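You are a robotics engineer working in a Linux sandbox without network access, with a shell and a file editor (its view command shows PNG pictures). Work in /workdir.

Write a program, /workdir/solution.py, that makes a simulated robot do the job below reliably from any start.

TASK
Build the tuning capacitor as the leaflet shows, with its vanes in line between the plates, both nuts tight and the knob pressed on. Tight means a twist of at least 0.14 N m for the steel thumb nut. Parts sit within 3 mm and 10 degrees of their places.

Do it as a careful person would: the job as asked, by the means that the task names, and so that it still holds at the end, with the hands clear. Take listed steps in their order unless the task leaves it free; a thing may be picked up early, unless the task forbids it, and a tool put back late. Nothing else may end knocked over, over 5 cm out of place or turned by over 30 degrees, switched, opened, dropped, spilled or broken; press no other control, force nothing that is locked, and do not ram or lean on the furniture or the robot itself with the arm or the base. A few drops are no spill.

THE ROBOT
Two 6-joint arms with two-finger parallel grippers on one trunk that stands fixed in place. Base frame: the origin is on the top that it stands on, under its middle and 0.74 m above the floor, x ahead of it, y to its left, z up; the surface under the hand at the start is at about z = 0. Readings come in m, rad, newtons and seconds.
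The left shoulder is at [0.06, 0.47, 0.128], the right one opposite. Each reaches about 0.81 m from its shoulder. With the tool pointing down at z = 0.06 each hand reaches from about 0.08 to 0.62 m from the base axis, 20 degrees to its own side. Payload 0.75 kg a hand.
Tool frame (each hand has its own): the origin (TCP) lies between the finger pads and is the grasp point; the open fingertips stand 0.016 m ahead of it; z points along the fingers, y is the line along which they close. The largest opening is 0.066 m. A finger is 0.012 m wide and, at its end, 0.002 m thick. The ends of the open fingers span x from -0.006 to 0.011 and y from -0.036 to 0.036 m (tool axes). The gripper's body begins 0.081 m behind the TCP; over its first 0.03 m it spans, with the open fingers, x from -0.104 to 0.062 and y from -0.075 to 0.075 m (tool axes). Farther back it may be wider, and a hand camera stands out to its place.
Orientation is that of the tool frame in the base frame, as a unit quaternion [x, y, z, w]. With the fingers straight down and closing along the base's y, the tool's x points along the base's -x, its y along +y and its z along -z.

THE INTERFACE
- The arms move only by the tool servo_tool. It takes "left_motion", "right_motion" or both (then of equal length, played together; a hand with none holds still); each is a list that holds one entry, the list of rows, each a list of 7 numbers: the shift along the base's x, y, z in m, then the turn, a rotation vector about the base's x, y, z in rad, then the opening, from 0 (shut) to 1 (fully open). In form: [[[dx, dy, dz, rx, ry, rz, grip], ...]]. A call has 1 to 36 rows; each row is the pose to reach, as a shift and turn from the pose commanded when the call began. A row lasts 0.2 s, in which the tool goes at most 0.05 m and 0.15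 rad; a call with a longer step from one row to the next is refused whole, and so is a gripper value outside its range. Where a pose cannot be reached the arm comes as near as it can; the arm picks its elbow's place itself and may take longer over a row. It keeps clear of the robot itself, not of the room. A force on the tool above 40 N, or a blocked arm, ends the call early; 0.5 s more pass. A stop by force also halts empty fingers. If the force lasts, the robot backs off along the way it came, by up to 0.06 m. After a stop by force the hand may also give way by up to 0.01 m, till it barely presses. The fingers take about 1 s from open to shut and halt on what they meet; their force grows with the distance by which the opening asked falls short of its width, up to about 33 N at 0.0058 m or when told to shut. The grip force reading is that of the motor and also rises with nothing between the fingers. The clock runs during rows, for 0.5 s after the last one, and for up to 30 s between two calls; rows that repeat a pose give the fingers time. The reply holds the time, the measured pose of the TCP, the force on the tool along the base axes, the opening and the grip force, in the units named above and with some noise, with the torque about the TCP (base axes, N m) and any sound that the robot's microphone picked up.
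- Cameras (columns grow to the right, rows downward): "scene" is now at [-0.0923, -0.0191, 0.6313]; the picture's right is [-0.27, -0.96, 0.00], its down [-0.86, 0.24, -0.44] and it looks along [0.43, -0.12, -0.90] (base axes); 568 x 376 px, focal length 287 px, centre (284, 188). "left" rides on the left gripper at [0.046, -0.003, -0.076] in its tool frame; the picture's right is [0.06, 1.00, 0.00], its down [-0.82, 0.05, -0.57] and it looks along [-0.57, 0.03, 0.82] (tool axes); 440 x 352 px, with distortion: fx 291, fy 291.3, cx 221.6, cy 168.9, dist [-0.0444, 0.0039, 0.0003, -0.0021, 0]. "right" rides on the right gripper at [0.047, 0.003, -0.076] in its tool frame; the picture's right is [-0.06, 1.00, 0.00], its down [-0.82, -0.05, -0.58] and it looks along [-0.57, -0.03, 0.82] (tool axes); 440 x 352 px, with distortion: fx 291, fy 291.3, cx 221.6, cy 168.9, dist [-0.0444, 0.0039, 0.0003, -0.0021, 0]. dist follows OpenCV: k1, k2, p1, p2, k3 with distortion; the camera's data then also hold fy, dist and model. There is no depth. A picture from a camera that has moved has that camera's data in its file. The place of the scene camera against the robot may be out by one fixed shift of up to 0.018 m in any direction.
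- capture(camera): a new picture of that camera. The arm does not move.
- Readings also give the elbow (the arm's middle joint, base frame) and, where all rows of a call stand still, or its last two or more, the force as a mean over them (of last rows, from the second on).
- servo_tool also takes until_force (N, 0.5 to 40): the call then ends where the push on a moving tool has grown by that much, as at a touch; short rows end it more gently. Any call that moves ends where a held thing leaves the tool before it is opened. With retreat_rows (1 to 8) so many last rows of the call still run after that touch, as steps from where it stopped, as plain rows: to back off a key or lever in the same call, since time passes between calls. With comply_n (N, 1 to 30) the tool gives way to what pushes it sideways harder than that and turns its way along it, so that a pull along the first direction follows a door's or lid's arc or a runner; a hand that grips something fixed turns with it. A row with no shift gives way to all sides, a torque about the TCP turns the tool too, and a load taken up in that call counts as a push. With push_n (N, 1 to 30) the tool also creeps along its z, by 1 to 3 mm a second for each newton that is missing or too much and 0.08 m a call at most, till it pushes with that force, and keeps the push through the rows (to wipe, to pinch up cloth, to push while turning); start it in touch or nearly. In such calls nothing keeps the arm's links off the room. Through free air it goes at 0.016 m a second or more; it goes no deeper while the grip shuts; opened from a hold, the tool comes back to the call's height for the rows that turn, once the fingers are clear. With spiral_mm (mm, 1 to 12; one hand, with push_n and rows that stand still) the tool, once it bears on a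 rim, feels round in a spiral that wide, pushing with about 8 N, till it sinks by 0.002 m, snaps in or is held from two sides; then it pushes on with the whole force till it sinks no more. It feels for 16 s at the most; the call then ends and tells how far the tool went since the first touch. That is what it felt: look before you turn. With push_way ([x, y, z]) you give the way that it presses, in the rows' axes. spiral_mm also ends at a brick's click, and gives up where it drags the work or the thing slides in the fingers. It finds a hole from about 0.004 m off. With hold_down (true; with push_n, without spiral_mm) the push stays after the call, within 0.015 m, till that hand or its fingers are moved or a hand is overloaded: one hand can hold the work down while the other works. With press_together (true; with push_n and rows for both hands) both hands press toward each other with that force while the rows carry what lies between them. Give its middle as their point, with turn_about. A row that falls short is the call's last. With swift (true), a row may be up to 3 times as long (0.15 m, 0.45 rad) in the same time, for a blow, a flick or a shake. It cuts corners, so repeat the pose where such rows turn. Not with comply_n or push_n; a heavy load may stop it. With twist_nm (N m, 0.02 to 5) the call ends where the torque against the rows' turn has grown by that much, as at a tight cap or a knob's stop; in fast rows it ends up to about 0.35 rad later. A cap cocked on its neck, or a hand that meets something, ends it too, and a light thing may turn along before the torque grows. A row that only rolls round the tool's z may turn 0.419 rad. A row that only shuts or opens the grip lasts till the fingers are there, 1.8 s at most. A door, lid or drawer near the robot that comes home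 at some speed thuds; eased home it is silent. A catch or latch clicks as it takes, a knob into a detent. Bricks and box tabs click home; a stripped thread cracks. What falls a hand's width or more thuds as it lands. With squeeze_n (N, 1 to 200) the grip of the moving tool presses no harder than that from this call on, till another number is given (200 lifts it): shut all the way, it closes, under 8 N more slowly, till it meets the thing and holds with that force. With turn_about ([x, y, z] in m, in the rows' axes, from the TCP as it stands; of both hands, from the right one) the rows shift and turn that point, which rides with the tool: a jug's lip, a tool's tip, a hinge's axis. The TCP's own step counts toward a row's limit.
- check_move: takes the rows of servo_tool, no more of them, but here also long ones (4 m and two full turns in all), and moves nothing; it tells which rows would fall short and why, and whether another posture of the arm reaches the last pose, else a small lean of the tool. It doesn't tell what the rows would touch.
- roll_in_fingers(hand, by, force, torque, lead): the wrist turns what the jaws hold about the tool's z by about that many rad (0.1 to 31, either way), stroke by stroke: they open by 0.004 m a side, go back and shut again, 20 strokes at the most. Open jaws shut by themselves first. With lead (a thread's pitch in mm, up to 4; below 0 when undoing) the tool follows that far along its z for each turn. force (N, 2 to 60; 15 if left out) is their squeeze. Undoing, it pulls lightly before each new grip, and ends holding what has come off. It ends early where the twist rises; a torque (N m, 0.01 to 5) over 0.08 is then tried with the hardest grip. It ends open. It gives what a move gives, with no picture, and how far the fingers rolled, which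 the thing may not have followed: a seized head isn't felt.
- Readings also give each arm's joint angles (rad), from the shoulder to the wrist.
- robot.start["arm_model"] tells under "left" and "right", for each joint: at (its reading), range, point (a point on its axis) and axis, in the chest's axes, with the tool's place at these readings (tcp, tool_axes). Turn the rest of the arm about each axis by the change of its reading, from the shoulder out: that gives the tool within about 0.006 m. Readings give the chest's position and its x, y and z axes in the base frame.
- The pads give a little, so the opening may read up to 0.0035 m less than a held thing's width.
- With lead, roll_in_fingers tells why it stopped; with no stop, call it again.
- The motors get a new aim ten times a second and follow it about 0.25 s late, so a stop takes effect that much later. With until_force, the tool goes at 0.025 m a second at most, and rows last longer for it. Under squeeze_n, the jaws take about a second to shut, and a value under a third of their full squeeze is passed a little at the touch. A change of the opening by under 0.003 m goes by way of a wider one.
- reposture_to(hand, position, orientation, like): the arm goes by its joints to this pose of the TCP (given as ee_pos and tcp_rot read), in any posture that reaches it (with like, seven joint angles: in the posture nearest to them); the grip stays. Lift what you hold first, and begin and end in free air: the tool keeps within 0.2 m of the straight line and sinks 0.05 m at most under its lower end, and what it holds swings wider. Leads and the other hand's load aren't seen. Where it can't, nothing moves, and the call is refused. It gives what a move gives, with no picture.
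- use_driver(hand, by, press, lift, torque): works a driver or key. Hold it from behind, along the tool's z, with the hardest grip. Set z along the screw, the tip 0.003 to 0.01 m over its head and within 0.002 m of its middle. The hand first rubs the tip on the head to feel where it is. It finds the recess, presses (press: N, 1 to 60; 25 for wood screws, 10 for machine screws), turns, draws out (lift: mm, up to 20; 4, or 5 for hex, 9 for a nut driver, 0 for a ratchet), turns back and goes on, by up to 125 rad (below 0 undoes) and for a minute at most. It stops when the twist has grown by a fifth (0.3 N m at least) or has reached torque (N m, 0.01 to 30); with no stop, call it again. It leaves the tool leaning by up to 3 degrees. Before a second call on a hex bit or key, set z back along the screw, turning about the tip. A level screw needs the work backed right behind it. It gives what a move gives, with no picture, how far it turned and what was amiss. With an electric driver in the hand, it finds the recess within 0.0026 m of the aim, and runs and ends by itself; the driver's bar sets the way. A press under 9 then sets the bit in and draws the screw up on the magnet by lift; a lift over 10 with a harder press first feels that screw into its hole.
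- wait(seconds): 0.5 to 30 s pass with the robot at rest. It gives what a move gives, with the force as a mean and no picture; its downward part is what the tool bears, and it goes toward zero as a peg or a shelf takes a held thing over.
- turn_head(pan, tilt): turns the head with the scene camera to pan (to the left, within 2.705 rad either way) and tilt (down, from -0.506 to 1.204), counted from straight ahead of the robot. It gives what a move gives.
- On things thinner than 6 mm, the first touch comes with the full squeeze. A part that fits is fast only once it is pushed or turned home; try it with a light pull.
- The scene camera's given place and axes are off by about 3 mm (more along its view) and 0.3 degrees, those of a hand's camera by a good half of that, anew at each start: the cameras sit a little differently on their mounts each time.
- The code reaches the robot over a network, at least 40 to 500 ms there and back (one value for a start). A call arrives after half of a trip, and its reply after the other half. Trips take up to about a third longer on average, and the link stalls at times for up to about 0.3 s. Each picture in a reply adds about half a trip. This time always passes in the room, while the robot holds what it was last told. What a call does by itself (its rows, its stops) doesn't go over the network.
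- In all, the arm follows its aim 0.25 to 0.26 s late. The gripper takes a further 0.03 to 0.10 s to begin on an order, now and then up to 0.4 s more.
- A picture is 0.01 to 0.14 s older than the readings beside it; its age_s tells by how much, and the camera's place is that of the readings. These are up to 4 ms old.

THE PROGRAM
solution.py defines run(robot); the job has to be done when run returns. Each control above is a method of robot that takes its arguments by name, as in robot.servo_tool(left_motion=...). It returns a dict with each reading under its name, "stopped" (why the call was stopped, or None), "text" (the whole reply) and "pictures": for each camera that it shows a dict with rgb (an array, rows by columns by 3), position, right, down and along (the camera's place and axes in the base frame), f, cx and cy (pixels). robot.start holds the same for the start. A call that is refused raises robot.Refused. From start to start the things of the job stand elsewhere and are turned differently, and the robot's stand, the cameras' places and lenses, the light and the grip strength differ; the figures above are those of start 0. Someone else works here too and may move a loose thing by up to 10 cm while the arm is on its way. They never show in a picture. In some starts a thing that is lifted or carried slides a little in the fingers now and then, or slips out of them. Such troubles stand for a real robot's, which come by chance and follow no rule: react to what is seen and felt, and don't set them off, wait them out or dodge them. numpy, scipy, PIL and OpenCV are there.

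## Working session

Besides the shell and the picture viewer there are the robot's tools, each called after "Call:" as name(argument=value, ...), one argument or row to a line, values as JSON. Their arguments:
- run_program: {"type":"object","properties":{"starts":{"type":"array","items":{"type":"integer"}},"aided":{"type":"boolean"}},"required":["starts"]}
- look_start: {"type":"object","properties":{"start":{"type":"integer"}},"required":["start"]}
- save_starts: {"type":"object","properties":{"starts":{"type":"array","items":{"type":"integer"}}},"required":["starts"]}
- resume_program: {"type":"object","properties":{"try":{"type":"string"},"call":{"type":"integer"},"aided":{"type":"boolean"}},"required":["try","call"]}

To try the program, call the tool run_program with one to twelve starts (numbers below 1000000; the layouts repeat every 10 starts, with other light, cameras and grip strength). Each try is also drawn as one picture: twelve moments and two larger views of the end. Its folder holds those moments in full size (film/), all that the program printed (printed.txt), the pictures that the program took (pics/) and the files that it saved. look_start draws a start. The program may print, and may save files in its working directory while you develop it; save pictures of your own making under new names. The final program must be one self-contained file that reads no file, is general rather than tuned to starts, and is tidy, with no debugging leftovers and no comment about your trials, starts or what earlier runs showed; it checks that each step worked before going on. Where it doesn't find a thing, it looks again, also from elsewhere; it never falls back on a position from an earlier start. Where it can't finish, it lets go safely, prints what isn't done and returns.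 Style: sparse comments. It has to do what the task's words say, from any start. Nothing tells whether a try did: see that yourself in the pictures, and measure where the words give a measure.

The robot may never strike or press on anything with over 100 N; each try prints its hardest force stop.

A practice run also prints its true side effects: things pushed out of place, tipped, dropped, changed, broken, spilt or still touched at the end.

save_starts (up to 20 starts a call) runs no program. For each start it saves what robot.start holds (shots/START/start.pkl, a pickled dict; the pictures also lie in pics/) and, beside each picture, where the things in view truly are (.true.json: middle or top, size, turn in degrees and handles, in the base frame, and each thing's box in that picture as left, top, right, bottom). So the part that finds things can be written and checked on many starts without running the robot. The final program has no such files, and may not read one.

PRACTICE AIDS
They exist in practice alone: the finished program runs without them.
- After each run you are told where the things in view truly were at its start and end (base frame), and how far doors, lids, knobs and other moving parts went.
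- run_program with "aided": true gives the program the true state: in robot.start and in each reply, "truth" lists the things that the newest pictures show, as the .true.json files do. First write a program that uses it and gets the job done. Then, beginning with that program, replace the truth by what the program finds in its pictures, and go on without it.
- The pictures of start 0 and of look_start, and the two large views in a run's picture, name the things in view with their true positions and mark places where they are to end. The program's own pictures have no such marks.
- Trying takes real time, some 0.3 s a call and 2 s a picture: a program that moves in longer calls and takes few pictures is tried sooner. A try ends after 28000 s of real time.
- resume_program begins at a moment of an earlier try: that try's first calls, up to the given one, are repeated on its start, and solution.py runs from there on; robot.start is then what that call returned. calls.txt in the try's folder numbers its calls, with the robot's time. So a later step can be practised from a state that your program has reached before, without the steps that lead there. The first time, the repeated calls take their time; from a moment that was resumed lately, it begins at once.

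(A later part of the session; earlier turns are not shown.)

```bash
cd /workdir && cat src/10_math.py src/20_vision.py
```

```text
"""Builds the tuning capacitor: shaft, plates, vanes, sleeves, end plate, nuts and knob."""
from functools import lru_cache
from itertools import islice

import cv2
import numpy as np
from scipy.spatial import ConvexHull
from scipy.spatial.transform import Rotation

MM = 1e-3
DEG = np.pi / 180


class Trouble(Exception):
    """A step went wrong and may be tried again."""


class Stuck(Exception):
    """The job cannot go on."""


def unit(v):
    return v / np.maximum(np.linalg.norm(v, axis=-1, keepdims=True), 1e-12)


def wrap(angle, period=2 * np.pi):
    return (angle + period / 2) % period - period / 2


def turn(vector):
    return cv2.Rodrigues(np.array(vector, float))[0]


def pose(R=np.eye(3), t=(0, 0, 0)):
    T = np.eye(4)
    T[:3, :3], T[:3, 3] = R, t
    return T


def shift(x=0.0, y=0.0, z=0.0):
    return pose(t=(x, y, z))


def spin(yaw):
    return pose(turn([0, 0, yaw]))


def pitch(angle):
    return pose(turn([0, angle, 0]))


def inv(T):
    return pose(T[:3, :3].T, -T[:3, :3].T @ T[:3, 3])


def act(T, points):
    return np.asarray(points) @ T[:3, :3].T + T[:3, 3]


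def exp6(x):
    return pose(turn(x[3:]), x[:3])


def log6(T):
    return np.r_[T[:3, 3], Rotation.from_matrix(T[:3, :3]).as_rotvec()]


def gap(A, B):
    """Shift and turn, in the base's axes, that lead from pose A to pose B."""
    return np.r_[B[:3, 3] - A[:3, 3], Rotation.from_matrix(B[:3, :3] @ A[:3, :3].T).as_rotvec()]


def yaw_of(T):
    return np.arctan2(T[1, 0], T[0, 0])


def tilt_of(T):
    return np.arccos(np.clip(T[2, 2], -1, 1))


def spread(xy, z, tilt, yaw):
    """Covariance of a pose in its own axes, from deviations in mm and degrees."""
    xy, tilt = np.broadcast_to(xy, 2), np.broadcast_to(tilt, 2)
    return np.diag(np.r_[xy * MM, z * MM, tilt * DEG, yaw * DEG] ** 2)


def adjoint(T):
    """Takes a small motion from a frame's own axes into those in which the frame has this pose."""
    R = T[:3, :3]
    return np.block([[R, np.cross(T[:3, 3], R.T).T], [np.zeros((3, 3)), R]])


def apart(A, B):
    return np.linalg.norm(A[:2, 3] - B[:2, 3])


DOWN = pitch(np.pi)


def pointing_down(x, y, z, yaw=0.0, lean=0.0):
    """A tool pose whose camera looks along the yaw."""
    return shift(x, y, z) @ spin(yaw) @ pitch(-lean) @ DOWN


# ---------------------------------------------------------------- pictures and edge models

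GREY = np.float32([0.33, 0.34, 0.33])


def contrast(D):
    grey = D @ GREY
    return np.sqrt(grey ** 2 + 3 * ((D - grey[..., None]) ** 2).sum(-1))


class View:
    """A picture with its lens, its camera's pose and a mask of what the robot does not hide."""

    def __init__(self, picture):
        self.rgb = np.ascontiguousarray(picture['rgb'])
        self.img = cv2.GaussianBlur(self.rgb.astype(np.float32), (0, 0), 0.6)
        self.h, self.w = self.rgb.shape[:2]
        self.f = np.array([picture['f'], picture.get('fy', picture['f'])])
        self.c = np.array([picture['cx'], picture['cy']]) - 0.5
        self.dist = np.array(picture.get('dist', np.zeros(5)), float)
        axes = np.c_[picture['right'], picture['down'], picture['along']]
        self.T = pose(Rotation.from_matrix(axes).as_matrix(), picture['position'])
        self.free = np.ones((self.h, self.w), np.uint8)
        self.balance = np.ones(3, np.float32)
        self.maps = None

    def px(self, P):
        z = np.maximum(P[..., 2], 1e-3)
        x, y = np.clip(P[..., 0] / z, -2, 2), np.clip(P[..., 1] / z, -2, 2)
        k1, k2, p1, p2, k3 = self.dist
        r = x * x + y * y
        bent = [x * k + 2 * p1 * x * y + p2 * (r + 2 * x * x), y * k + p1 * (r + 2 * y * y) + 2 * p2 * x * y]
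        return np.stack(bent, -1) * self.f + self.c

    def rays(self, uv):
        K = np.array([[self.f[0], 0, self.c[0]], [0, self.f[1], self.c[1]], [0, 0, 1]])
        n = cv2.undistortPoints(np.array(uv, float).reshape(-1, 1, 2), K, self.dist)[:, 0]
        return np.c_[n, np.ones(len(n))]

    def project(self, points):
        return self.px(act(inv(self.T), points))

    def on_level(self, uv, z):
        d = self.rays(uv) @ self.T[:3, :3].T
        return self.T[:3, 3] + d * ((z - self.T[2, 3]) / np.minimum(d[:, 2:], -1e-3))

    def sample(self, uv):
        uv = uv.astype(np.float32)
        return cv2.remap(self.img, uv[..., 0], uv[..., 1], cv2.INTER_CUBIC, borderMode=cv2.BORDER_REPLICATE)

    def sees(self, uv):
        u, v = np.rint(uv[..., 0]).astype(int), np.rint(uv[..., 1]).astype(int)
        inside = (u > 1) & (u < self.w - 2) & (v > 1) & (v < self.h - 2)
        return inside & (self.free[v.clip(0, self.h - 1), u.clip(0, self.w - 1)] > 0)

    def hide(self, points, margin):
        """Masks the hull of these points (camera axes)."""
        hull = cv2.convexHull(np.rint(self.px(points)).astype(np.int32))
        cv2.fillConvexPoly(self.free, hull, 0)
        cv2.polylines(self.free, [hull], True, 0, 2 * margin + 1)
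        self.maps = None

    def hide_solids(self, solids, margin):
        for solid, T in solids:
            corners = act(inv(self.T) @ T, solid.corners())
            if corners[:, 2].min() > 0.01:
                self.hide(corners, margin)

    def edge_maps(self):
        if self.maps is None:
            gx, gy = (cv2.Sobel(self.img, cv2.CV_32F, *k, scale=0.125) for k in ((1, 0), (0, 1)))
            slope = [contrast(gx * np.float32(np.cos(a)) + gy * np.float32(np.sin(a)))
                     for a in np.arange(8) * np.pi / 8]
            self.maps = []
            for k in range(8):
                m = (slope[k] - slope[k - 4]).clip(0)
                m = np.where(self.free > 0, m / (m + 5), 0.2).astype(np.float32)
                self.maps.append(np.pad(cv2.GaussianBlur(m, (0, 0), 1.0), 80, constant_values=0.2))
        return self.maps


def ring(x, y, r, n):
    a = (np.arange(n) + 0.5) * 2 * np.pi / n
    return np.c_[x + r * np.cos(a), y + r * np.sin(a)]


def box(a, b, x=0.0, y=0.0):
    return [(x - a, y - b), (x + a, y - b), (x + a, y + b), (x - a, y + b)]


class Solid:
    """An upright convex prism (outline, anticlockwise) or cylinder (x, y, r), sizes in mm.

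    use names the edges to look for: far top rim, crease of the top, base, sides, holes.
    """

    def __init__(self, shape, z0, z1, holes=(), use='tcbsh', step=2.5):
        self.shape = np.array(shape, float) * MM
        self.z0, self.z1, self.use, self.step = z0 * MM, z1 * MM, use, step * MM
        self.round = self.shape.ndim == 1
        self.poly = ring(*self.shape, 16) if self.round else self.shape
        self.out = unit((np.roll(self.poly, -1, 0) - self.poly)[:, ::-1] * [1, -1])
        self.rim = self.trace(self.shape)
        self.holes = [self.trace(np.array(h, float) * MM) for h in holes]
        self.normals = np.vstack([np.c_[self.out, np.zeros(len(self.out))], [0, 0, 1], [0, 0, -1]])
        self.offsets = np.r_[(self.out * self.poly).sum(1), self.z1, -self.z0]
        rim = self.rim[0][::2] if self.round else np.vstack([self.rim[0], self.poly])
        levels = np.linspace(self.z1, self.z0, int((self.z1 - self.z0) / 0.008) + 1)
        self.cloud = np.vstack([np.c_[rim, np.full(len(rim), z)] for z in levels])

    def trace(self, shape):
        if shape.ndim == 1:
            p = ring(*shape, int(max(16, 2 * np.pi * shape[2] / self.step)))
            return p, unit(p - shape[:2])
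        points, normals = [], []
        for a, b in zip(shape, np.roll(shape, -1, 0)):
            n = int(max(1, np.linalg.norm(b - a) / self.step + 0.37))
            points.append(a + (b - a) * ((np.arange(n) + 0.5) / n)[:, None])
            normals.append(np.tile(unit((b - a)[::-1] * [1, -1]), (n, 1)))
        return np.vstack(points), np.vstack(normals)

    def edges(self, eye):
        """Rows of point, tangent and whether that edge shows from the eye."""
        def level(p, n, z, on):
            return np.c_[p, np.full(len(p), z), -n[:, 1], n[:, 0], np.zeros(len(p)), on & np.ones(len(p), bool)]
        p, n = self.rim
        near = ((eye[:2] - p) * n).sum(1) > 0
        top, base = eye[2] > self.z1, eye[2] < self.z0
        rows = [level(p, n, self.z1, np.where(near, ('c' if top else 't') in self.use, top and 't' in self.use)),
                level(p, n, self.z0, (near | base) & ('b' in self.use))]
        rows += [level(p, n, self.z1, top and 'h' in self.use) for p, n in self.holes]
        if self.round:
            d = eye[:2] - self.shape[:2]
            a = np.arctan2(d[1], d[0]) + np.array([-1, 1]) * np.arccos(min(1, self.shape[2] / np.linalg.norm(d)))
            sides, on = self.shape[:2] + self.shape[2] * np.c_[np.cos(a), np.sin(a)], np.ones(2, bool)
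        else:
            facing = ((eye[:2] - self.poly) * self.out).sum(1) > 0
            sides, on = self.poly, facing != np.roll(facing, 1)
        k = int((self.z1 - self.z0) / self.step + 0.37)
        for z in self.z0 + (self.z1 - self.z0) * (np.arange(k) + 0.5) / max(k, 1):
            rows.append(np.c_[sides, np.tile([z, 0, 0, 1], (len(sides), 1)), on & ('s' in self.use)])
        return np.vstack(rows)

    def hides(self, P, eye, grow):
        a, b = P @ self.normals.T - self.offsets - grow, (eye - P) @ self.normals.T
        t = -a / np.where(np.abs(b) < 1e-12, 1e-12, b)
        return np.where(b < 0, t, 0).max(1).clip(0.005) < np.where(b >= 0, t, 1).min(1)

    def corners(self):
        return np.vstack([np.c_[self.poly, np.full(len(self.poly), z)] for z in (self.z0, self.z1)])


class Model:
    """Solids, each with its pose in the model's frame; blockers only hide edges."""

    def __init__(self, solids, blockers=()):
        self.solids = [s if isinstance(s, tuple) else (s, np.eye(4)) for s in solids]
        self.blockers = list(blockers)

    def at(self, T):
        return [(s, T @ own) for s, own in self.solids]

    def behind(self, blockers, T=np.eye(4)):
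        """The model with further blockers, given in a frame in which it has this pose."""
        return Model(self.solids, self.blockers + [(s, inv(T) @ own) for s, own in blockers])

    def edges(self, eye):
        rows, owner = [], []
        for i, (s, T) in enumerate(self.solids):
            e = s.edges(act(inv(T), eye))
            rows.append(np.c_[act(T, e[:, :3]), e[:, 3:6] @ T[:3, :3].T, e[:, 6]])
            owner += [i] * len(e)
        E, owner = np.vstack(rows), np.array(owner)
        for i, (s, T) in enumerate(self.solids + self.blockers):
            test = np.flatnonzero((E[:, 6] > 0) & (owner != i))
            back = inv(T)
            grow = 0.25 * MM if i < len(self.solids) else 1.2 * MM
            E[test[s.hides(act(back, E[test, :3]), act(back, eye), grow)], 6] = 0
        return E

    def corners(self):
        return np.vstack([act(T, s.corners()) for s, T in self.solids])


def shown_edges(model, T):
    E = model.edges(inv(T)[:3, 3])
    return E[E[:, 6] > 0]


def across(view, T, E):
    """Pixels of edge points and the unit normals there; T takes the model into the camera's axes."""
    P = act(T, E[:, :3])
    uv = view.px(P)
    along = unit(view.px(P + 1e-4 * E[:, 3:6] @ T[:3, :3].T) - uv)
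    return uv, along[:, ::-1] * [1, -1], view.sees(uv) & (P[:, 2] > 0.02)


def find_edges(view, uv, normal, reach):
    steps = np.arange(-reach - 1.5, reach + 1.51, 0.5)
    line = uv[:, None] + steps[None, :, None] * normal[:, None]
    colours = sum(view.sample(line + k * normal[:, None, ::-1] * [1, -1]) for k in (-1, 0, 1)) / 3
    M, steps = contrast(colours[:, 2:] - colours[:, :-2]), steps[1:-1]
    peak = np.zeros_like(M, bool)
    peak[:, 1:-1] = (M[:, 1:-1] >= M[:, :-2]) & (M[:, 1:-1] > M[:, 2:])
    merit = np.where(peak, np.sqrt(M) * np.exp(-0.5 * (steps / reach) ** 2), 0)
    i, k = merit.argmax(1).clip(1, len(steps) - 2), np.arange(len(uv))
    a, b, c = M[k, i - 1], M[k, i], M[k, i + 1]
    found = uv + (steps[i] + (0.25 * (a - c) / np.minimum(a - 2 * b + c, -1e-6)).clip(-1, 1))[:, None] * normal
    return found, ((merit[k, i] > 0) & (b > 2.0) & view.sees(found)) * np.minimum(1, b / 8)


class Fit:
    """Pose of a model in the camera's axes, its covariance, and how well the edges agree."""

    def __init__(self, T, cov, score=0.0, count=0, cost=0.0):
        self.T, self.cov, self.score, self.count, self.cost = T, cov, score, count, cost
        self.merit = score * count / (count + 10) - 0.002 * cost


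def fit(view, model, prior, cov, start=None, reaches=(4, 3, 2, 1.5)):
    T = prior if start is None else start
    W = np.linalg.inv(cov)
    nudges = [exp6(d) for d in 1e-5 * np.eye(6)]
    for reach in reaches:
        E = shown_edges(model, T)
        uv, normal, seen = across(view, T, E)
        if seen.sum() < 6:
            return Fit(prior, cov)
        P, normal = E[seen, :3], normal[seen]
        found, weight = find_edges(view, uv[seen], normal, reach)
        J = np.stack([((view.px(act(T @ d, P)) - uv[seen]) * normal).sum(1) / 1e-5 for d in nudges], 1)
        for _ in range(3):
            miss = ((found - view.px(act(T, P))) * normal).sum(1)
            u = weight / (1 + (miss / max(0.35, reach / 4)) ** 2) / (0.3 + len(P) / 400)
            H = (J.T * u) @ J + W
            T = T @ exp6(np.linalg.solve(H, J.T @ (u * miss) - W @ log6(inv(prior) @ T)))
    moved = log6(inv(prior) @ T)
    return Fit(T, np.linalg.inv(H), (weight * (np.abs(miss) < 0.8)).mean(), len(P), moved @ W @ moved)


def slide(view, model, T, reach):
    """The shift in the picture, within reach, that suits the model's edges best, and its merit."""
    E = shown_edges(model, T)
    uv, normal, seen = across(view, T, E)
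    if seen.sum() < 6:
        return uv[:1].reshape(-1, 2).sum(0), np.zeros(2), 0.0
    bins = np.rint(np.arctan2(normal[:, 1], normal[:, 0]) * 8 / np.pi).astype(int) % 8
    maps, total = view.edge_maps(), np.zeros((2 * reach + 1,) * 2, np.float32)
    for (x, y), k in zip(np.rint(uv[seen]).astype(int) + 80, bins[seen]):
        total += maps[k][y - reach:y + reach + 1, x - reach:x + reach + 1]
    y, x = np.unravel_index(total.argmax(), total.shape)
    return np.median(uv[seen], 0), np.array([x - reach, y - reach]), total.max() / (seen.sum() + 5)


def search(view, model, prior, cov, reach, trials=(np.eye(4),), keep=2):
    """Fits a model that may lie some pixels off the prior, or turned as in one of the trials."""
    starts = []
    for trial in trials:
        T = prior @ trial
        middle, step, merit = slide(view, model, T, reach)
        if merit > 0:
            P = act(T, shown_edges(model, T)[:, :3])
            anchor = act(inv(T), P[np.argmin(np.linalg.norm(view.px(P) - middle, axis=1))])
            here = view.px(act(T, anchor))
            J = np.stack([(view.px(act(T @ exp6(d), anchor)) - here) / 1e-5 for d in 1e-5 * np.eye(6)], 1)
            starts.append((merit, T @ exp6(cov @ J.T @ np.linalg.solve(J @ cov @ J.T + 0.1 * np.eye(2), step))))
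    starts = [T for _, T in sorted(starts, key=lambda s: -s[0])[:keep]]
    fits = [fit(view, model, prior, cov, T, (5, 3, 2, 1.5, 1.5)) for T in starts + [prior]]
    return max(fits, key=lambda found: found.merit)


def scan(view, model, yaws, z, centre, size, step):
    """The best places for a model that rests at this height in a square: rows of merit, x, y and yaw."""
    half, rim = int(size / 2 / step) + 1, int(np.linalg.norm(model.corners()[:, :2], axis=1).max() / step) + 2
    axis = np.arange(-half - rim, half + rim + 1) * step
    grid = np.stack(np.meshgrid(axis + centre[0], axis + centre[1], [0.0], indexing='ij'), -1)[:, :, 0]
    maps, pixels, warped = view.edge_maps(), {}, {}
    best, best_yaw = np.zeros((2, 2 * half + 1, 2 * half + 1), np.float32)
    for yaw in yaws:
        T = inv(view.T) @ shift(*centre, z) @ spin(yaw)
        E = shown_edges(model, T)
        E = E[::len(E) // 70 + 1]
        normal = across(view, T, E)[1]
        bins = np.rint(np.arctan2(normal[:, 1], normal[:, 0]) * 8 / np.pi).astype(int) % 8
        total = np.zeros_like(best)
        for (i, j, level), k in zip(np.rint(act(spin(yaw), E[:, :3]) / step).astype(int).tolist(), bins):
            if level not in pixels:
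                pixels[level] = (view.project(grid + [0, 0, z + level * step]) + 80).astype(np.float32)
            if (level, k) not in warped:
                warped[level, k] = cv2.remap(maps[k], pixels[level], None, cv2.INTER_LINEAR, borderValue=0.2)
            total += warped[level, k][rim + i:rim + i + 2 * half + 1, rim + j:rim + j + 2 * half + 1]
        total /= len(E)
        best_yaw[total > best] = yaw
        best = np.maximum(best, total)
    i, j = np.nonzero(best >= cv2.dilate(best, np.ones((9, 9), np.uint8)))
    rows = np.c_[best[i, j], grid[i + rim, j + rim, :2], best_yaw[i, j]]
    return rows[np.argsort(-rows[:, 0])[:3]]


def tinted(view, tint):
    """Mask of the pixels whose hue and saturation lie within these bounds."""
    hue, saturation, value = cv2.split(cv2.cvtColor(view.img * view.balance / 255, cv2.COLOR_RGB2HSV))
    inside = (hue > tint[0]) & (hue < tint[1]) & (saturation > tint[2]) & (saturation < tint[3])
    return (inside & (value > 0.08) & (view.free > 0)).astype(np.uint8)


def blobs(view, tint, z, least, most):
    """Where patches of this tint lie, if they are at height z and their area in square mm suits."""
    mask = cv2.morphologyEx(tinted(view, tint), cv2.MORPH_CLOSE, np.ones((3, 3), np.uint8))
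    if least > 100:
        mask = cv2.morphologyEx(mask, cv2.MORPH_OPEN, np.ones((2, 2), np.uint8))
    count, _, stats, middles = cv2.connectedComponentsWithStats(mask)
    if count < 2:
        return np.zeros((0, 3))
    places = view.on_level(middles[1:], z)
    area = stats[1:, 4] * (act(inv(view.T), places)[:, 2] / view.f[0] / MM) ** 2
    return places[(area > least) & (area < most)]


class Fingers:
    """Three edges of each finger, in the tool's axes."""
    LINES = [((8.2, 1.96, 16), (18.92, 25.29, -37.48), 25, 0.08, 0.9),
             ((4.97, -0.35, 16), (-4.99, 0.17, 16), 8, 0.2, 0.85),
             ((-1.6, -0.16, 16), (-23.8, 6.07, -45), 30, 0.05, 0.9)]
    HULLS = [[(7.6, 0, 16.5), (8.2, 2, 16.2), (-3, 0, 16.8), (19, 25.3, -37.5), (20, 5, -41), (-26, 6.7, -51),
              (-26, 60, -51), (10, 60, -45)],
             [(22, 6, -43), (22, 60, -43), (0, 7, -66), (0, 60, -66)]]

    def __init__(self, width):
        self.half = np.array([0, width / 2, 0])

    def edges(self, eye):
        rows = []
        for side in ([1, 1, 1], [1, -1, 1]):
            for a, b, n, t0, t1 in self.LINES:
                a, b = np.array(a) * MM, np.array(b) * MM
                P = (a + (b - a) * np.linspace(t0, t1, n)[:, None] + self.half) * side
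                rows.append(np.c_[P, np.tile(unit((b - a) * side), (n, 1)), np.ones(n)])
        return np.vstack(rows)

    def hulls(self):
        return [(np.array(h) * MM + self.half) * side for side in ([1, 1, 1], [1, -1, 1]) for h in self.HULLS]
```

```bash
cd /workdir && cat src/30_arm.py src/40_parts.py
```

```text
# ---------------------------------------------------------------- arms

JOINTS = [0, 1, 3, 4, 5, 6]
FRICTION = np.array([2.2, 16.0, 6.3, 2.5, 3.6, 2.0]) * 1e-3
GIVE = np.array([0.0, 7.1, 3.1, 0.0, 10.0, 0.0]) * 1e-3
SCATTER = np.array([1.0, 2.0, 3.0, 1.5, 2.5, 1.5]) * 1e-3
FULL_OPEN = 0.066
ELBOW_ROOM = 0.112
TIPS = shift(2 * MM, 0, 16.5 * MM)


class Chain:
    """Kinematics of one arm as its motors read it."""

    def __init__(self, model, chest):
        self.q0 = np.array(model['at'])[JOINTS]
        self.limits = np.array(model['range'])[JOINTS]
        self.points = act(chest, np.array(model['point'])[JOINTS])
        self.axes = unit(np.array(model['axis'])[JOINTS]) @ chest[:3, :3].T
        self.tip = chest @ pose(Rotation.from_matrix(np.array(model['tool_axes']).T).as_matrix(), model['tcp'])
        self.handed = np.sign(self.axes[5] @ self.tip[:3, 2])

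    def links(self, q):
        R, t, axes, points = np.eye(3), np.zeros(3), [], []
        for axis, point, angle in zip(self.axes, self.points, q - self.q0):
            axes.append(R @ axis)
            points.append(R @ point + t)
            E = turn(axis * angle)
            R, t = R @ E, t + R @ (point - E @ point)
        return pose(R, t) @ self.tip, np.array(axes), np.array(points)

    def forward(self, q):
        return self.links(q)[0]

    def command(self, q):
        """The pose to ask for so that the joints sag to these readings."""
        _, axes, points = self.links(q)
        upper, whole, fore = (np.cross(points[k] - points[j], axes[j])[2] for j, k in ((1, 2), (1, 4), (2, 4)))
        return self.forward(q - [0, 0.027 * whole + 0.028 * upper, 0.02 * fore, 0, 0, 0])

    def strain(self, q, force, torque):
        """How far the motors' aims lead their joints, for those joints whose torque tells it."""
        _, axes, points = self.links(q)
        return -GIVE * np.r_[np.cross(axes[:3], points[4] - points[:3]) @ np.add(force, [0, 0, 1.4]), axes[3:] @ torque]

    def jacobian(self, q):
        T, axes, points = self.links(q)
        return T, np.vstack([np.cross(axes, T[:3, 3] - points).T, axes.T])

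    def inverse(self, goal, q):
        q = np.array(q, float)
        for _ in range(30):
            T, J = self.jacobian(q)
            miss = gap(T, goal)
            if np.abs(miss).max() < 1e-5:
                return q
            step = np.linalg.solve(J.T @ J + 1e-6 * np.eye(6), J.T @ miss)
            q += step * min(1, 0.5 / np.abs(step).max())
        return None


class Arm:
    """One arm: its calibration, its camera, and moves that make up for the joints' friction."""

    def __init__(self, robot, side):
        self.robot, self.side = robot, side
        start = robot.start
        self.chain = Chain(start['arm_model'][side], pose(np.array(start['chest axes']).T, start['chest position']))
        self.shoulder = self.chain.points[1]
        self.take_over(start)
        self.grip = 1.0
        self.held = None
        self.balance = np.ones(3, np.float32)
        self.nominal = inv(self.chain.tip) @ View(start['pictures'][side]).T
        self.mount, self.looks = self.nominal, 0
        self.hand = inv(self.nominal)
        self.errors = np.zeros(15)

    def read(self, reply):
        q = np.array(reply[self.side + '_joint angles'])[JOINTS]
        T, J = self.chain.jacobian(q)
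        miss = np.array(reply[self.side + '_ee_pos']) - T[:3, 3]
        self.q = q + np.linalg.solve(9 * J[:3].T @ J[:3] + np.eye(6), 9 * J[:3].T @ miss)
        self.strain = self.chain.strain(self.q, reply[self.side + '_wrist_force'], reply[self.side + '_torque'])
        self.width = reply[self.side + '_grip_width']
        self.push, self.twist = reply[self.side + '_wrist_force'][2], reply[self.side + '_torque'][2]
        self.reply = reply

    def take_over(self, reply):
        """Goes on from wherever a call of the robot's own has left the arm."""
        self.read(reply)
        self.aim = self.q + self.strain

    def bend(self, q, errors):
        """Joint offsets and sag under the arm's weight."""
        lever = self.chain.jacobian(q)[1][2]
        return errors[:6] + np.array([0, errors[6], errors[7], 0, errors[8], 0]) * lever

    def camera(self, q=None, errors=None):
        q, errors = self.q if q is None else q, self.errors if errors is None else errors
        return self.chain.forward(q + self.bend(q, errors)) @ exp6(errors[9:]) @ self.mount

    def tool(self, q=None):
        return self.camera(q) @ self.hand

    def solve(self, tool, near=None):
        """Readings at which the tool truly has this pose, or None."""
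        flange = tool @ inv(exp6(self.errors[9:]) @ self.mount @ self.hand)
        if near is None:
            away = tool[:3, 3] - self.shoulder
            heading = np.arctan2(away[1], away[0]) * np.sign(self.chain.axes[0, 2])
            roll = (np.arctan2(away[1], away[0]) - yaw_of(tool @ DOWN)) * np.sign(self.chain.axes[0, 2])
            seed = [heading, 0.3, 1.6, 0, 1.3, wrap(roll)]
        q = self.chain.inverse(flange, seed if near is None else near)
        if q is None:
            return None
        q = q - self.bend(q - self.errors[:6], self.errors)
        if near is None:
            q[5] = wrap(q[5])
        low, high = self.chain.limits.T
        return q if np.all((q > low + 0.05) & (q < high - 0.05)) and q[2] > 0.35 and q[4] > 0.45 else None

    def swing(self, q):
        """How far the elbow stands out sideways beyond the room that the robot is sure to have."""
        return abs(self.chain.links(q)[2][2, 1]) - abs(self.shoulder[1]) - ELBOW_ROOM

    def joints(self, tool):
        q = self.solve(tool)
        return None if q is None or self.swing(q) > 0 else q

    def passing(self, tool, near=None):
        """Readings for this pose, or for one farther from the shoulder where the elbow would swing out."""
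        q, outward = self.solve(tool, near), unit((tool[:3, 3] - self.shoulder) * [1, 1, 0])
        for _ in range(8):
            if q is None or self.swing(q) < 0.5 * MM:
                break
            tool = shift(*outward * self.swing(q)) @ tool
            q = self.solve(tool, q)
        return q

    def rows(self, aims):
        origin, rows, last = self.chain.command(self.aim), [], np.zeros(3)
        for aim in aims:
            way = gap(origin, self.chain.command(aim))
            last = min(way[3:], way[3:] - 2 * np.pi * unit(way[3:]), key=lambda r: np.linalg.norm(r - last))
            rows.append([*way[:3].tolist(), *last.tolist(), float(self.grip)])
        return rows

    def play(self, rows, aim, **options):
        self.read(self.robot.servo_tool(**{self.side + '_motion': [rows]}, **options))
        self.aim = aim
        if self.reply['stopped']:
            self.take_over(self.reply)
        return not self.reply['stopped']

    @property
    def wrist(self):
        return self.q[5] * self.chain.handed

    def roll(self, angle, step=0.4, **options):
        """Turns the tool about its z with the last joint alone."""
        axis = self.chain.command(self.aim)[:3, 2]
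        angles = np.linspace(0, angle, int(abs(angle) / step) + 2)[1:]
        rows = [[0.0, 0.0, 0.0, *(axis * a).tolist(), float(self.grip)] for a in [*angles, angle, angle]]
        return self.play(rows, self.aim + [0, 0, 0, 0, 0, angle * self.chain.handed], **options)

    def bear(self, force):
        """Presses down with about this force, and with none sideways."""
        aim = self.q - GIVE * force * self.chain.jacobian(self.q)[1][2]
        return self.play(self.rows([self.aim + t * (aim - self.aim) for t in (0.33, 0.67, 1, 1, 1)]), aim)

    def follow(self, path, grip=None, rest=0, contact=False, **options):
        """Plays a path of joint readings, each aim set beyond its joint's friction."""
        self.grip = self.grip if grip is None else float(np.clip(grip / FULL_OPEN, 0, 1))
        before, last, lead, aims = self.q, self.q, np.zeros(6), []
        for q in path:
            moving = np.abs(q - last) > np.where(lead == 0, 0.5 * SCATTER, np.where((q - last) * lead > 0, 0, SCATTER))
            lead = np.where(moving, np.sign(q - last) * FRICTION, lead)
            aims = aims or [before + lead]
            last = np.where(moving, q, last)
            aims.append(last + lead)
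        aims = aims or [self.aim if contact else before]
        aims += aims[-1:] * rest
        for first in range(0, len(aims), 36):
            chunk = aims[first:first + 36]
            if not self.play(self.rows(chunk), chunk[-1], **options):
                return False
        if not contact and np.abs(self.q - last).max() > 0.08:
            self.take_over(self.reply)
            return False
        if contact and path and self.push < 9:
            self.aim = self.aim + 0.35 * (GIVE > 0) * (self.q + self.strain - self.aim).clip(-0.01, 0.01)
        if not contact:
            sliding = (lead != 0) & ((GIVE == 0) | (self.strain * lead > 0.6 * lead ** 2))
            late = np.where(sliding, self.q - last, (GIVE > 0) * (self.q + self.strain - self.aim))
            usual = late.clip(-3 * SCATTER, 3 * SCATTER)
            trust = min(0.9, 0.3 + np.linalg.norm((last - before)[:5]))
            self.aim = self.aim + trust * usual + 0.8 * (late - usual)
        return True

    def can(self, path):
        """Whether the robot would follow this path without falling short."""
        picks = np.linspace(0, len(path) - 1, min(len(path), 30)).round().astype(int)
        rows = self.rows([path[i] for i in picks])
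        return 'short' not in self.robot.check_move(**{self.side + '_motion': [rows]})['text']

    def line(self, goal, speed=0.2, start=None):
        """Joint path along which the tool goes straight to the goal and eases in."""
        start = self.q if start is None else start
        here = self.tool(start)
        way = gap(here, goal)
        end = self.passing(goal, start if np.linalg.norm(way[3:]) < 0.5 and np.linalg.norm(way[:3]) < 0.1 else None)
        if end is None:
            raise Trouble(f'the {self.side} arm cannot reach {goal[:3, 3].round(3)}')
        rows = max(np.linalg.norm(way[:3]) / min(0.032, 0.2 * speed), np.linalg.norm(way[3:]) / 0.11,
                   np.abs(end - start).max() / 0.11)
        steps = np.r_[0.5, np.ones(int(rows)), 0.5, 0.25] if rows > 0.6 else np.array([0.7, 0.3])
        path = []
        for t in np.cumsum(steps) / steps.sum():
            guess = start + t * (end - start)
            q = self.passing(pose(self.tool(guess)[:3, :3], here[:3, 3] + t * way[:3]), guess)
            path.append(guess if q is None else q)
        return path

    def route(self, goals, speed=0.2):
        path = []
        for goal in goals:
            path += self.line(goal, speed, path[-1] if path else None)
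        return path

    def move(self, *goals, speed=0.2, **options):
        return self.follow(self.route(goals, speed), **options)

    def miss(self, goal, points):
        """The largest sideways miss among these points of the tool."""
        return np.linalg.norm((act(self.tool(), points) - act(goal, points))[:, :2], axis=1).max()

    def settle(self, goal, points, within, tries=5):
        for _ in range(tries):
            if self.miss(goal, points) < within and abs(self.tool()[2, 3] - goal[2, 3]) < 1.5 * MM:
                break
            self.move(goal, speed=0.06)

    def jaws(self, width, **options):
        self.follow([], grip=width, contact=True, **options)

    def look(self):
        view = View(self.robot.capture(camera=self.side)['pictures'][self.side])
        view.arm, view.width, view.balance = self, self.width, self.balance
        self.looks += 1
        change = log6(inv(self.nominal) @ inv(self.chain.forward(self.q)) @ view.T)
        if np.abs(change).max() < 4e-3:
            self.nominal = self.nominal @ exp6(change / self.looks)
        q = self.chain.inverse(view.T @ inv(self.nominal), self.q)
        view.q = self.q = self.q if q is None else q
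        view.T = self.camera(view.q)
        for hull in Fingers(self.width).hulls():
            view.hide(act(self.hand, hull), 3)
        return view

    def find_fingers(self, view):
        view.free[:] = 1
        view.maps = None
        found = search(view, Fingers(view.width), inv(self.nominal), spread(2, 2.5, 0.15, 0.15), 16)
        for hull in Fingers(view.width).hulls():
            view.hide(act(found.T, hull), 3)
        if found.score > 0.5:
            self.hand, self.mount = found.T, inv(found.T)
        return found.score > 0.5


def hand_hulls(width):
    """Convex pieces of the hand, in the tool's axes."""
    def slab(x0, x1, y0, y1, z):
        return [(x, y, z) for x in (x0, x1) for y in (y0, y1)]
    h = width / 2 / MM
    finger = np.array(slab(-3.5, 8, h, h + 2.2, 16.5) + slab(-28, 24, h + 5, h + 27, -42)
                      + slab(-30, 28, h + 6, h + 29, -58) + slab(-23, 20, h + 6, h + 29, -80))
    boxes = [(-28, 24, 78, -77, -110), (20, 62, 9, -73, -96), (-40, 30, 36, -86, -200), (-116, -40, 33, -95, -150)]
    pieces = [finger, finger * [1, -1, 1]] + [slab(a, b, -y, y, z0) + slab(a, b, -y, y, z1) for a, b, y, z0, z1 in boxes]
    return [np.array(p) * MM for p in pieces]


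@lru_cache(maxsize=None)
def hand_shape(millimetres):
    hulls = hand_hulls(millimetres * MM)
    return np.vstack(hulls), [np.unique(ConvexHull(h).equations.round(6), axis=0) for h in hulls]


class Room:
    """Known obstacles, as solids with their poses."""

    def __init__(self, solids):
        self.solids = [(s, inv(T)) for s, T in solids]
        self.cloud = np.vstack([act(T, s.cloud) for s, T in solids])
        self.known = {}

    def clearance(self, tool, width):
        corners, pieces = hand_shape(round(width / MM))
        corners = act(tool, corners)
        least = min(0.03, corners[:, 2].min())
        for s, back in self.solids:
            least = min(least, (act(back, corners) @ s.normals.T - s.offsets).max(1).min())
        cloud = act(inv(tool), self.cloud[self.cloud[:, 2] > corners[:, 2].min() - 0.03])
        cloud = cloud[np.linalg.norm(cloud[:, :2], axis=1) < 0.2]
        for planes in pieces if len(cloud) else ():
            least = min(least, (cloud @ planes[:, :3].T + planes[:, 3]).max(1).min())
        return least


# ---------------------------------------------------------------- the parts (sizes in mm, z from the underside)

class Kind:
    """A sort of part: its shape, the turn after which it looks alike, and where the fingers take it."""

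    def __init__(self, name, solids, period=0.0, width=0, tips=0, grips=None, raised=(0,), extra=(), tint=None):
        self.name, self.period, self.width, self.tint = name, period, width * MM, tint
        self.upright = self
        self.model = Model(solids)
        self.standing = Model(list(solids) + list(extra))
        corners = self.standing.corners()
        self.radius, self.height = np.linalg.norm(corners[:, :2], axis=1).max(), corners[:, 2].max()
        self.middle = self.model.corners().mean(0)
        self.flat = self.radius > 2 * self.height
        self.raised = [z * MM for z in raised]
        grips = grips or [(0, 0, yaw, 0) for yaw in np.arange(24) * 15]
        self.grips = [pointing_down(x * MM, y * MM, tips * MM, yaw * DEG, lean * DEG) @ inv(TIPS)
                      for x, y, yaw, lean in grips]

    def yaws(self, step):
        count = int(self.period * self.radius / step) + 1
        return np.arange(count) * self.period / count


def mirrored(half):
    return [(x, -y) for x, y in half] + half[::-1]


BRASS, WOOD = (33, 58, 0.47, 1.0), (26, 36, 0.3, 0.56)
POSTS = [(11, 56), (11, -56)]
BUSH = (-17, 0)
POST_TOP = 115 * MM
FOOT_BODY = [Solid(box(55, 85), 0, 14, use='tc', step=4), Solid((*BUSH, 11.8), 14, 27.8, [(*BUSH, 4.4)], step=2)]
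FOOT_BODY += [Solid((*p, 8.4), 14, 27.9, step=2) for p in POSTS]
RODS = [Solid((*p, 2.85), 28, 113.6, use='s', step=3) for p in POSTS]
RODS += [Solid((*p, 2.0), 113.6, 114.6, use='t') for p in POSTS]
FOOT = Kind('foot', FOOT_BODY, 2 * np.pi, extra=RODS)
BOARD = Kind('board', [Solid(box(160, 290), 0, 9, use='tcb', step=12)], np.pi)
LEAFLET = Kind('leaflet', [(Solid(box(147, 210, 147), -12, 0, use='tc', step=10), shift(z=6 * MM) @ pitch(-60.2 * DEG))])
MAST = Model([Solid((0, 0, 47), 0, 55, step=5), Solid((0, 0, 33), 55, 115, step=5),
              (Solid((0, 0, 21), 0, 280, step=5), shift(z=0.1) @ pitch(-18 * DEG))])

HOLDER = Solid((0, 0, 11.9), 0, 21.2, use='cs')
SHAFT = Kind('shaft', [Solid((0, 0, 8.9), 21.5, 30.5, use='tcs', step=2), Solid(box(3.95, 3.95), 30.5, 76, use='s'),
                       Solid((0, 0, 3.75), 76, 116.2, use='s'), Solid((0, 0, 2.7), 116.2, 118, use='t'),
                       Solid((0, 0, 3.8), 0, 21.5, use='s')],
             np.pi / 2, 8, 60, [(0, 0, yaw, 0) for yaw in (0, 90, 180, 270)],
             extra=[HOLDER], tint=WOOD)
PLATE = Kind('plate', [Solid(mirrored([(-15, 66), (10, 66), (28, 42)]), 0, 2, [(0, 56, 3.3), (0, -56, 3.3)], 'tch', 3)],
             2 * np.pi, 43, -3, [(6.5, 36, -90, 5), (6.5, -36, 90, 5), (6.5, 36, 90, 0), (6.5, -36, -90, 0)], (10, 0))
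END_PLATE = Kind('end plate', [Solid(mirrored([(-39, 12), (-8, 68), (19, 68)]), 0, 6,
                                     [(0, 56, 4.1), (0, -56, 4.1), (-28, 0, 4.1)], 'tch', 3)],
                 2 * np.pi, 58, -2, [(-10, 0, 90, 0), (-10, 0, -90, 0)], (10, 0))
VANE = Kind('vane', [Solid([(45.8 * np.sin(a), -45.8 * np.cos(a)) for a in np.linspace(0, np.pi, 25)], 0, 2, (), 'tc', 4),
                     Solid((0, 0, 9.8), 2, 16, [box(4.4, 4.4)], 'tcsh', 2)], 2 * np.pi, 20, 5)
SLEEVE = Kind('sleeve', [Solid((0, 0, 6.85), 0, 13.9, [(0, 0, 3.7)], step=1.6)], 0, 14, 4, tint=BRASS)
NUT = Kind('nut', [Solid((0, 0, 10.6), 0, 14, [(0, 0, 3.6)], 'tcsh', 2)], 0, 22, 4)
NUT.grips = [grip @ shift(TIPS[0, 3]) for grip in NUT.grips]
KNOB = Kind('knob', [Solid((0, 0, 17.7), 0, 19.8, use='tsb', step=3), Solid((0, 0, 9.9), 22.5, 22.6, use='tc', step=2)],
            0, 36, 5)


def on_its_side(kind):
    solid = kind.model.solids[0][0]
    radius = solid.shape[2]
    lying = Kind('lying ' + kind.name, [(solid, shift(z=radius) @ pitch(np.pi / 2) @ shift(z=-solid.z1 / 2))],
                 np.pi, kind.width / MM, tint=kind.tint)
    lying.grips = [pointing_down(0, 0, radius, yaw, lean * DEG) @ shift(z=2.5 * MM) @ inv(TIPS)
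                   for lean in (0, 45, 32, -22, -35) for yaw in (0, np.pi)]
    lying.upright = kind
    return lying


LYING = {kind: on_its_side(kind) for kind in (SLEEVE, NUT)}


class Seat:
    """A part's place in the foot's axes.

    entries are the heights at which its holes meet a rod; below stop it goes only by being turned or pressed.
    """

    def __init__(self, kind, xy, z, entries, holes=((0, 0),), stop=0):
        self.kind, self.entries, self.stop = kind, [entry * MM for entry in entries], stop * MM
        self.T = shift(xy[0] * MM, xy[1] * MM, z * MM)
        self.holes = np.array([(x, y, 0) for x, y in holes]) * MM

    def turns(self):
        period = self.kind.period or 15 * DEG
        return [self.T @ spin(yaw) for yaw in np.arange(0, 2 * np.pi - 0.01, period)]


def seats():
    """The leaflet's steps in their order."""
    pair = [(0, 56), (0, -56)]
    steps = [Seat(SHAFT, BUSH, 6.5, [28])]
    for level in range(4):
        z = 29.2 + 16 * level
        steps.append(Seat(PLATE, (11, 0), z, [115], pair))
        if level < 3:
            steps.append(Seat(VANE, BUSH, z + 8, [124.5, 82.5]))
        steps += [Seat(SLEEVE, post, z + 1.7, [115]) for post in POSTS]
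    steps.append(Seat(END_PLATE, (11, 0), 93.2, [124.5, 115], pair + [(-28, 0)]))
    return steps + [Seat(NUT, post, 99.2, [115], stop=105) for post in POSTS] + [Seat(KNOB, BUSH, 107, [124.5], stop=109)]
```

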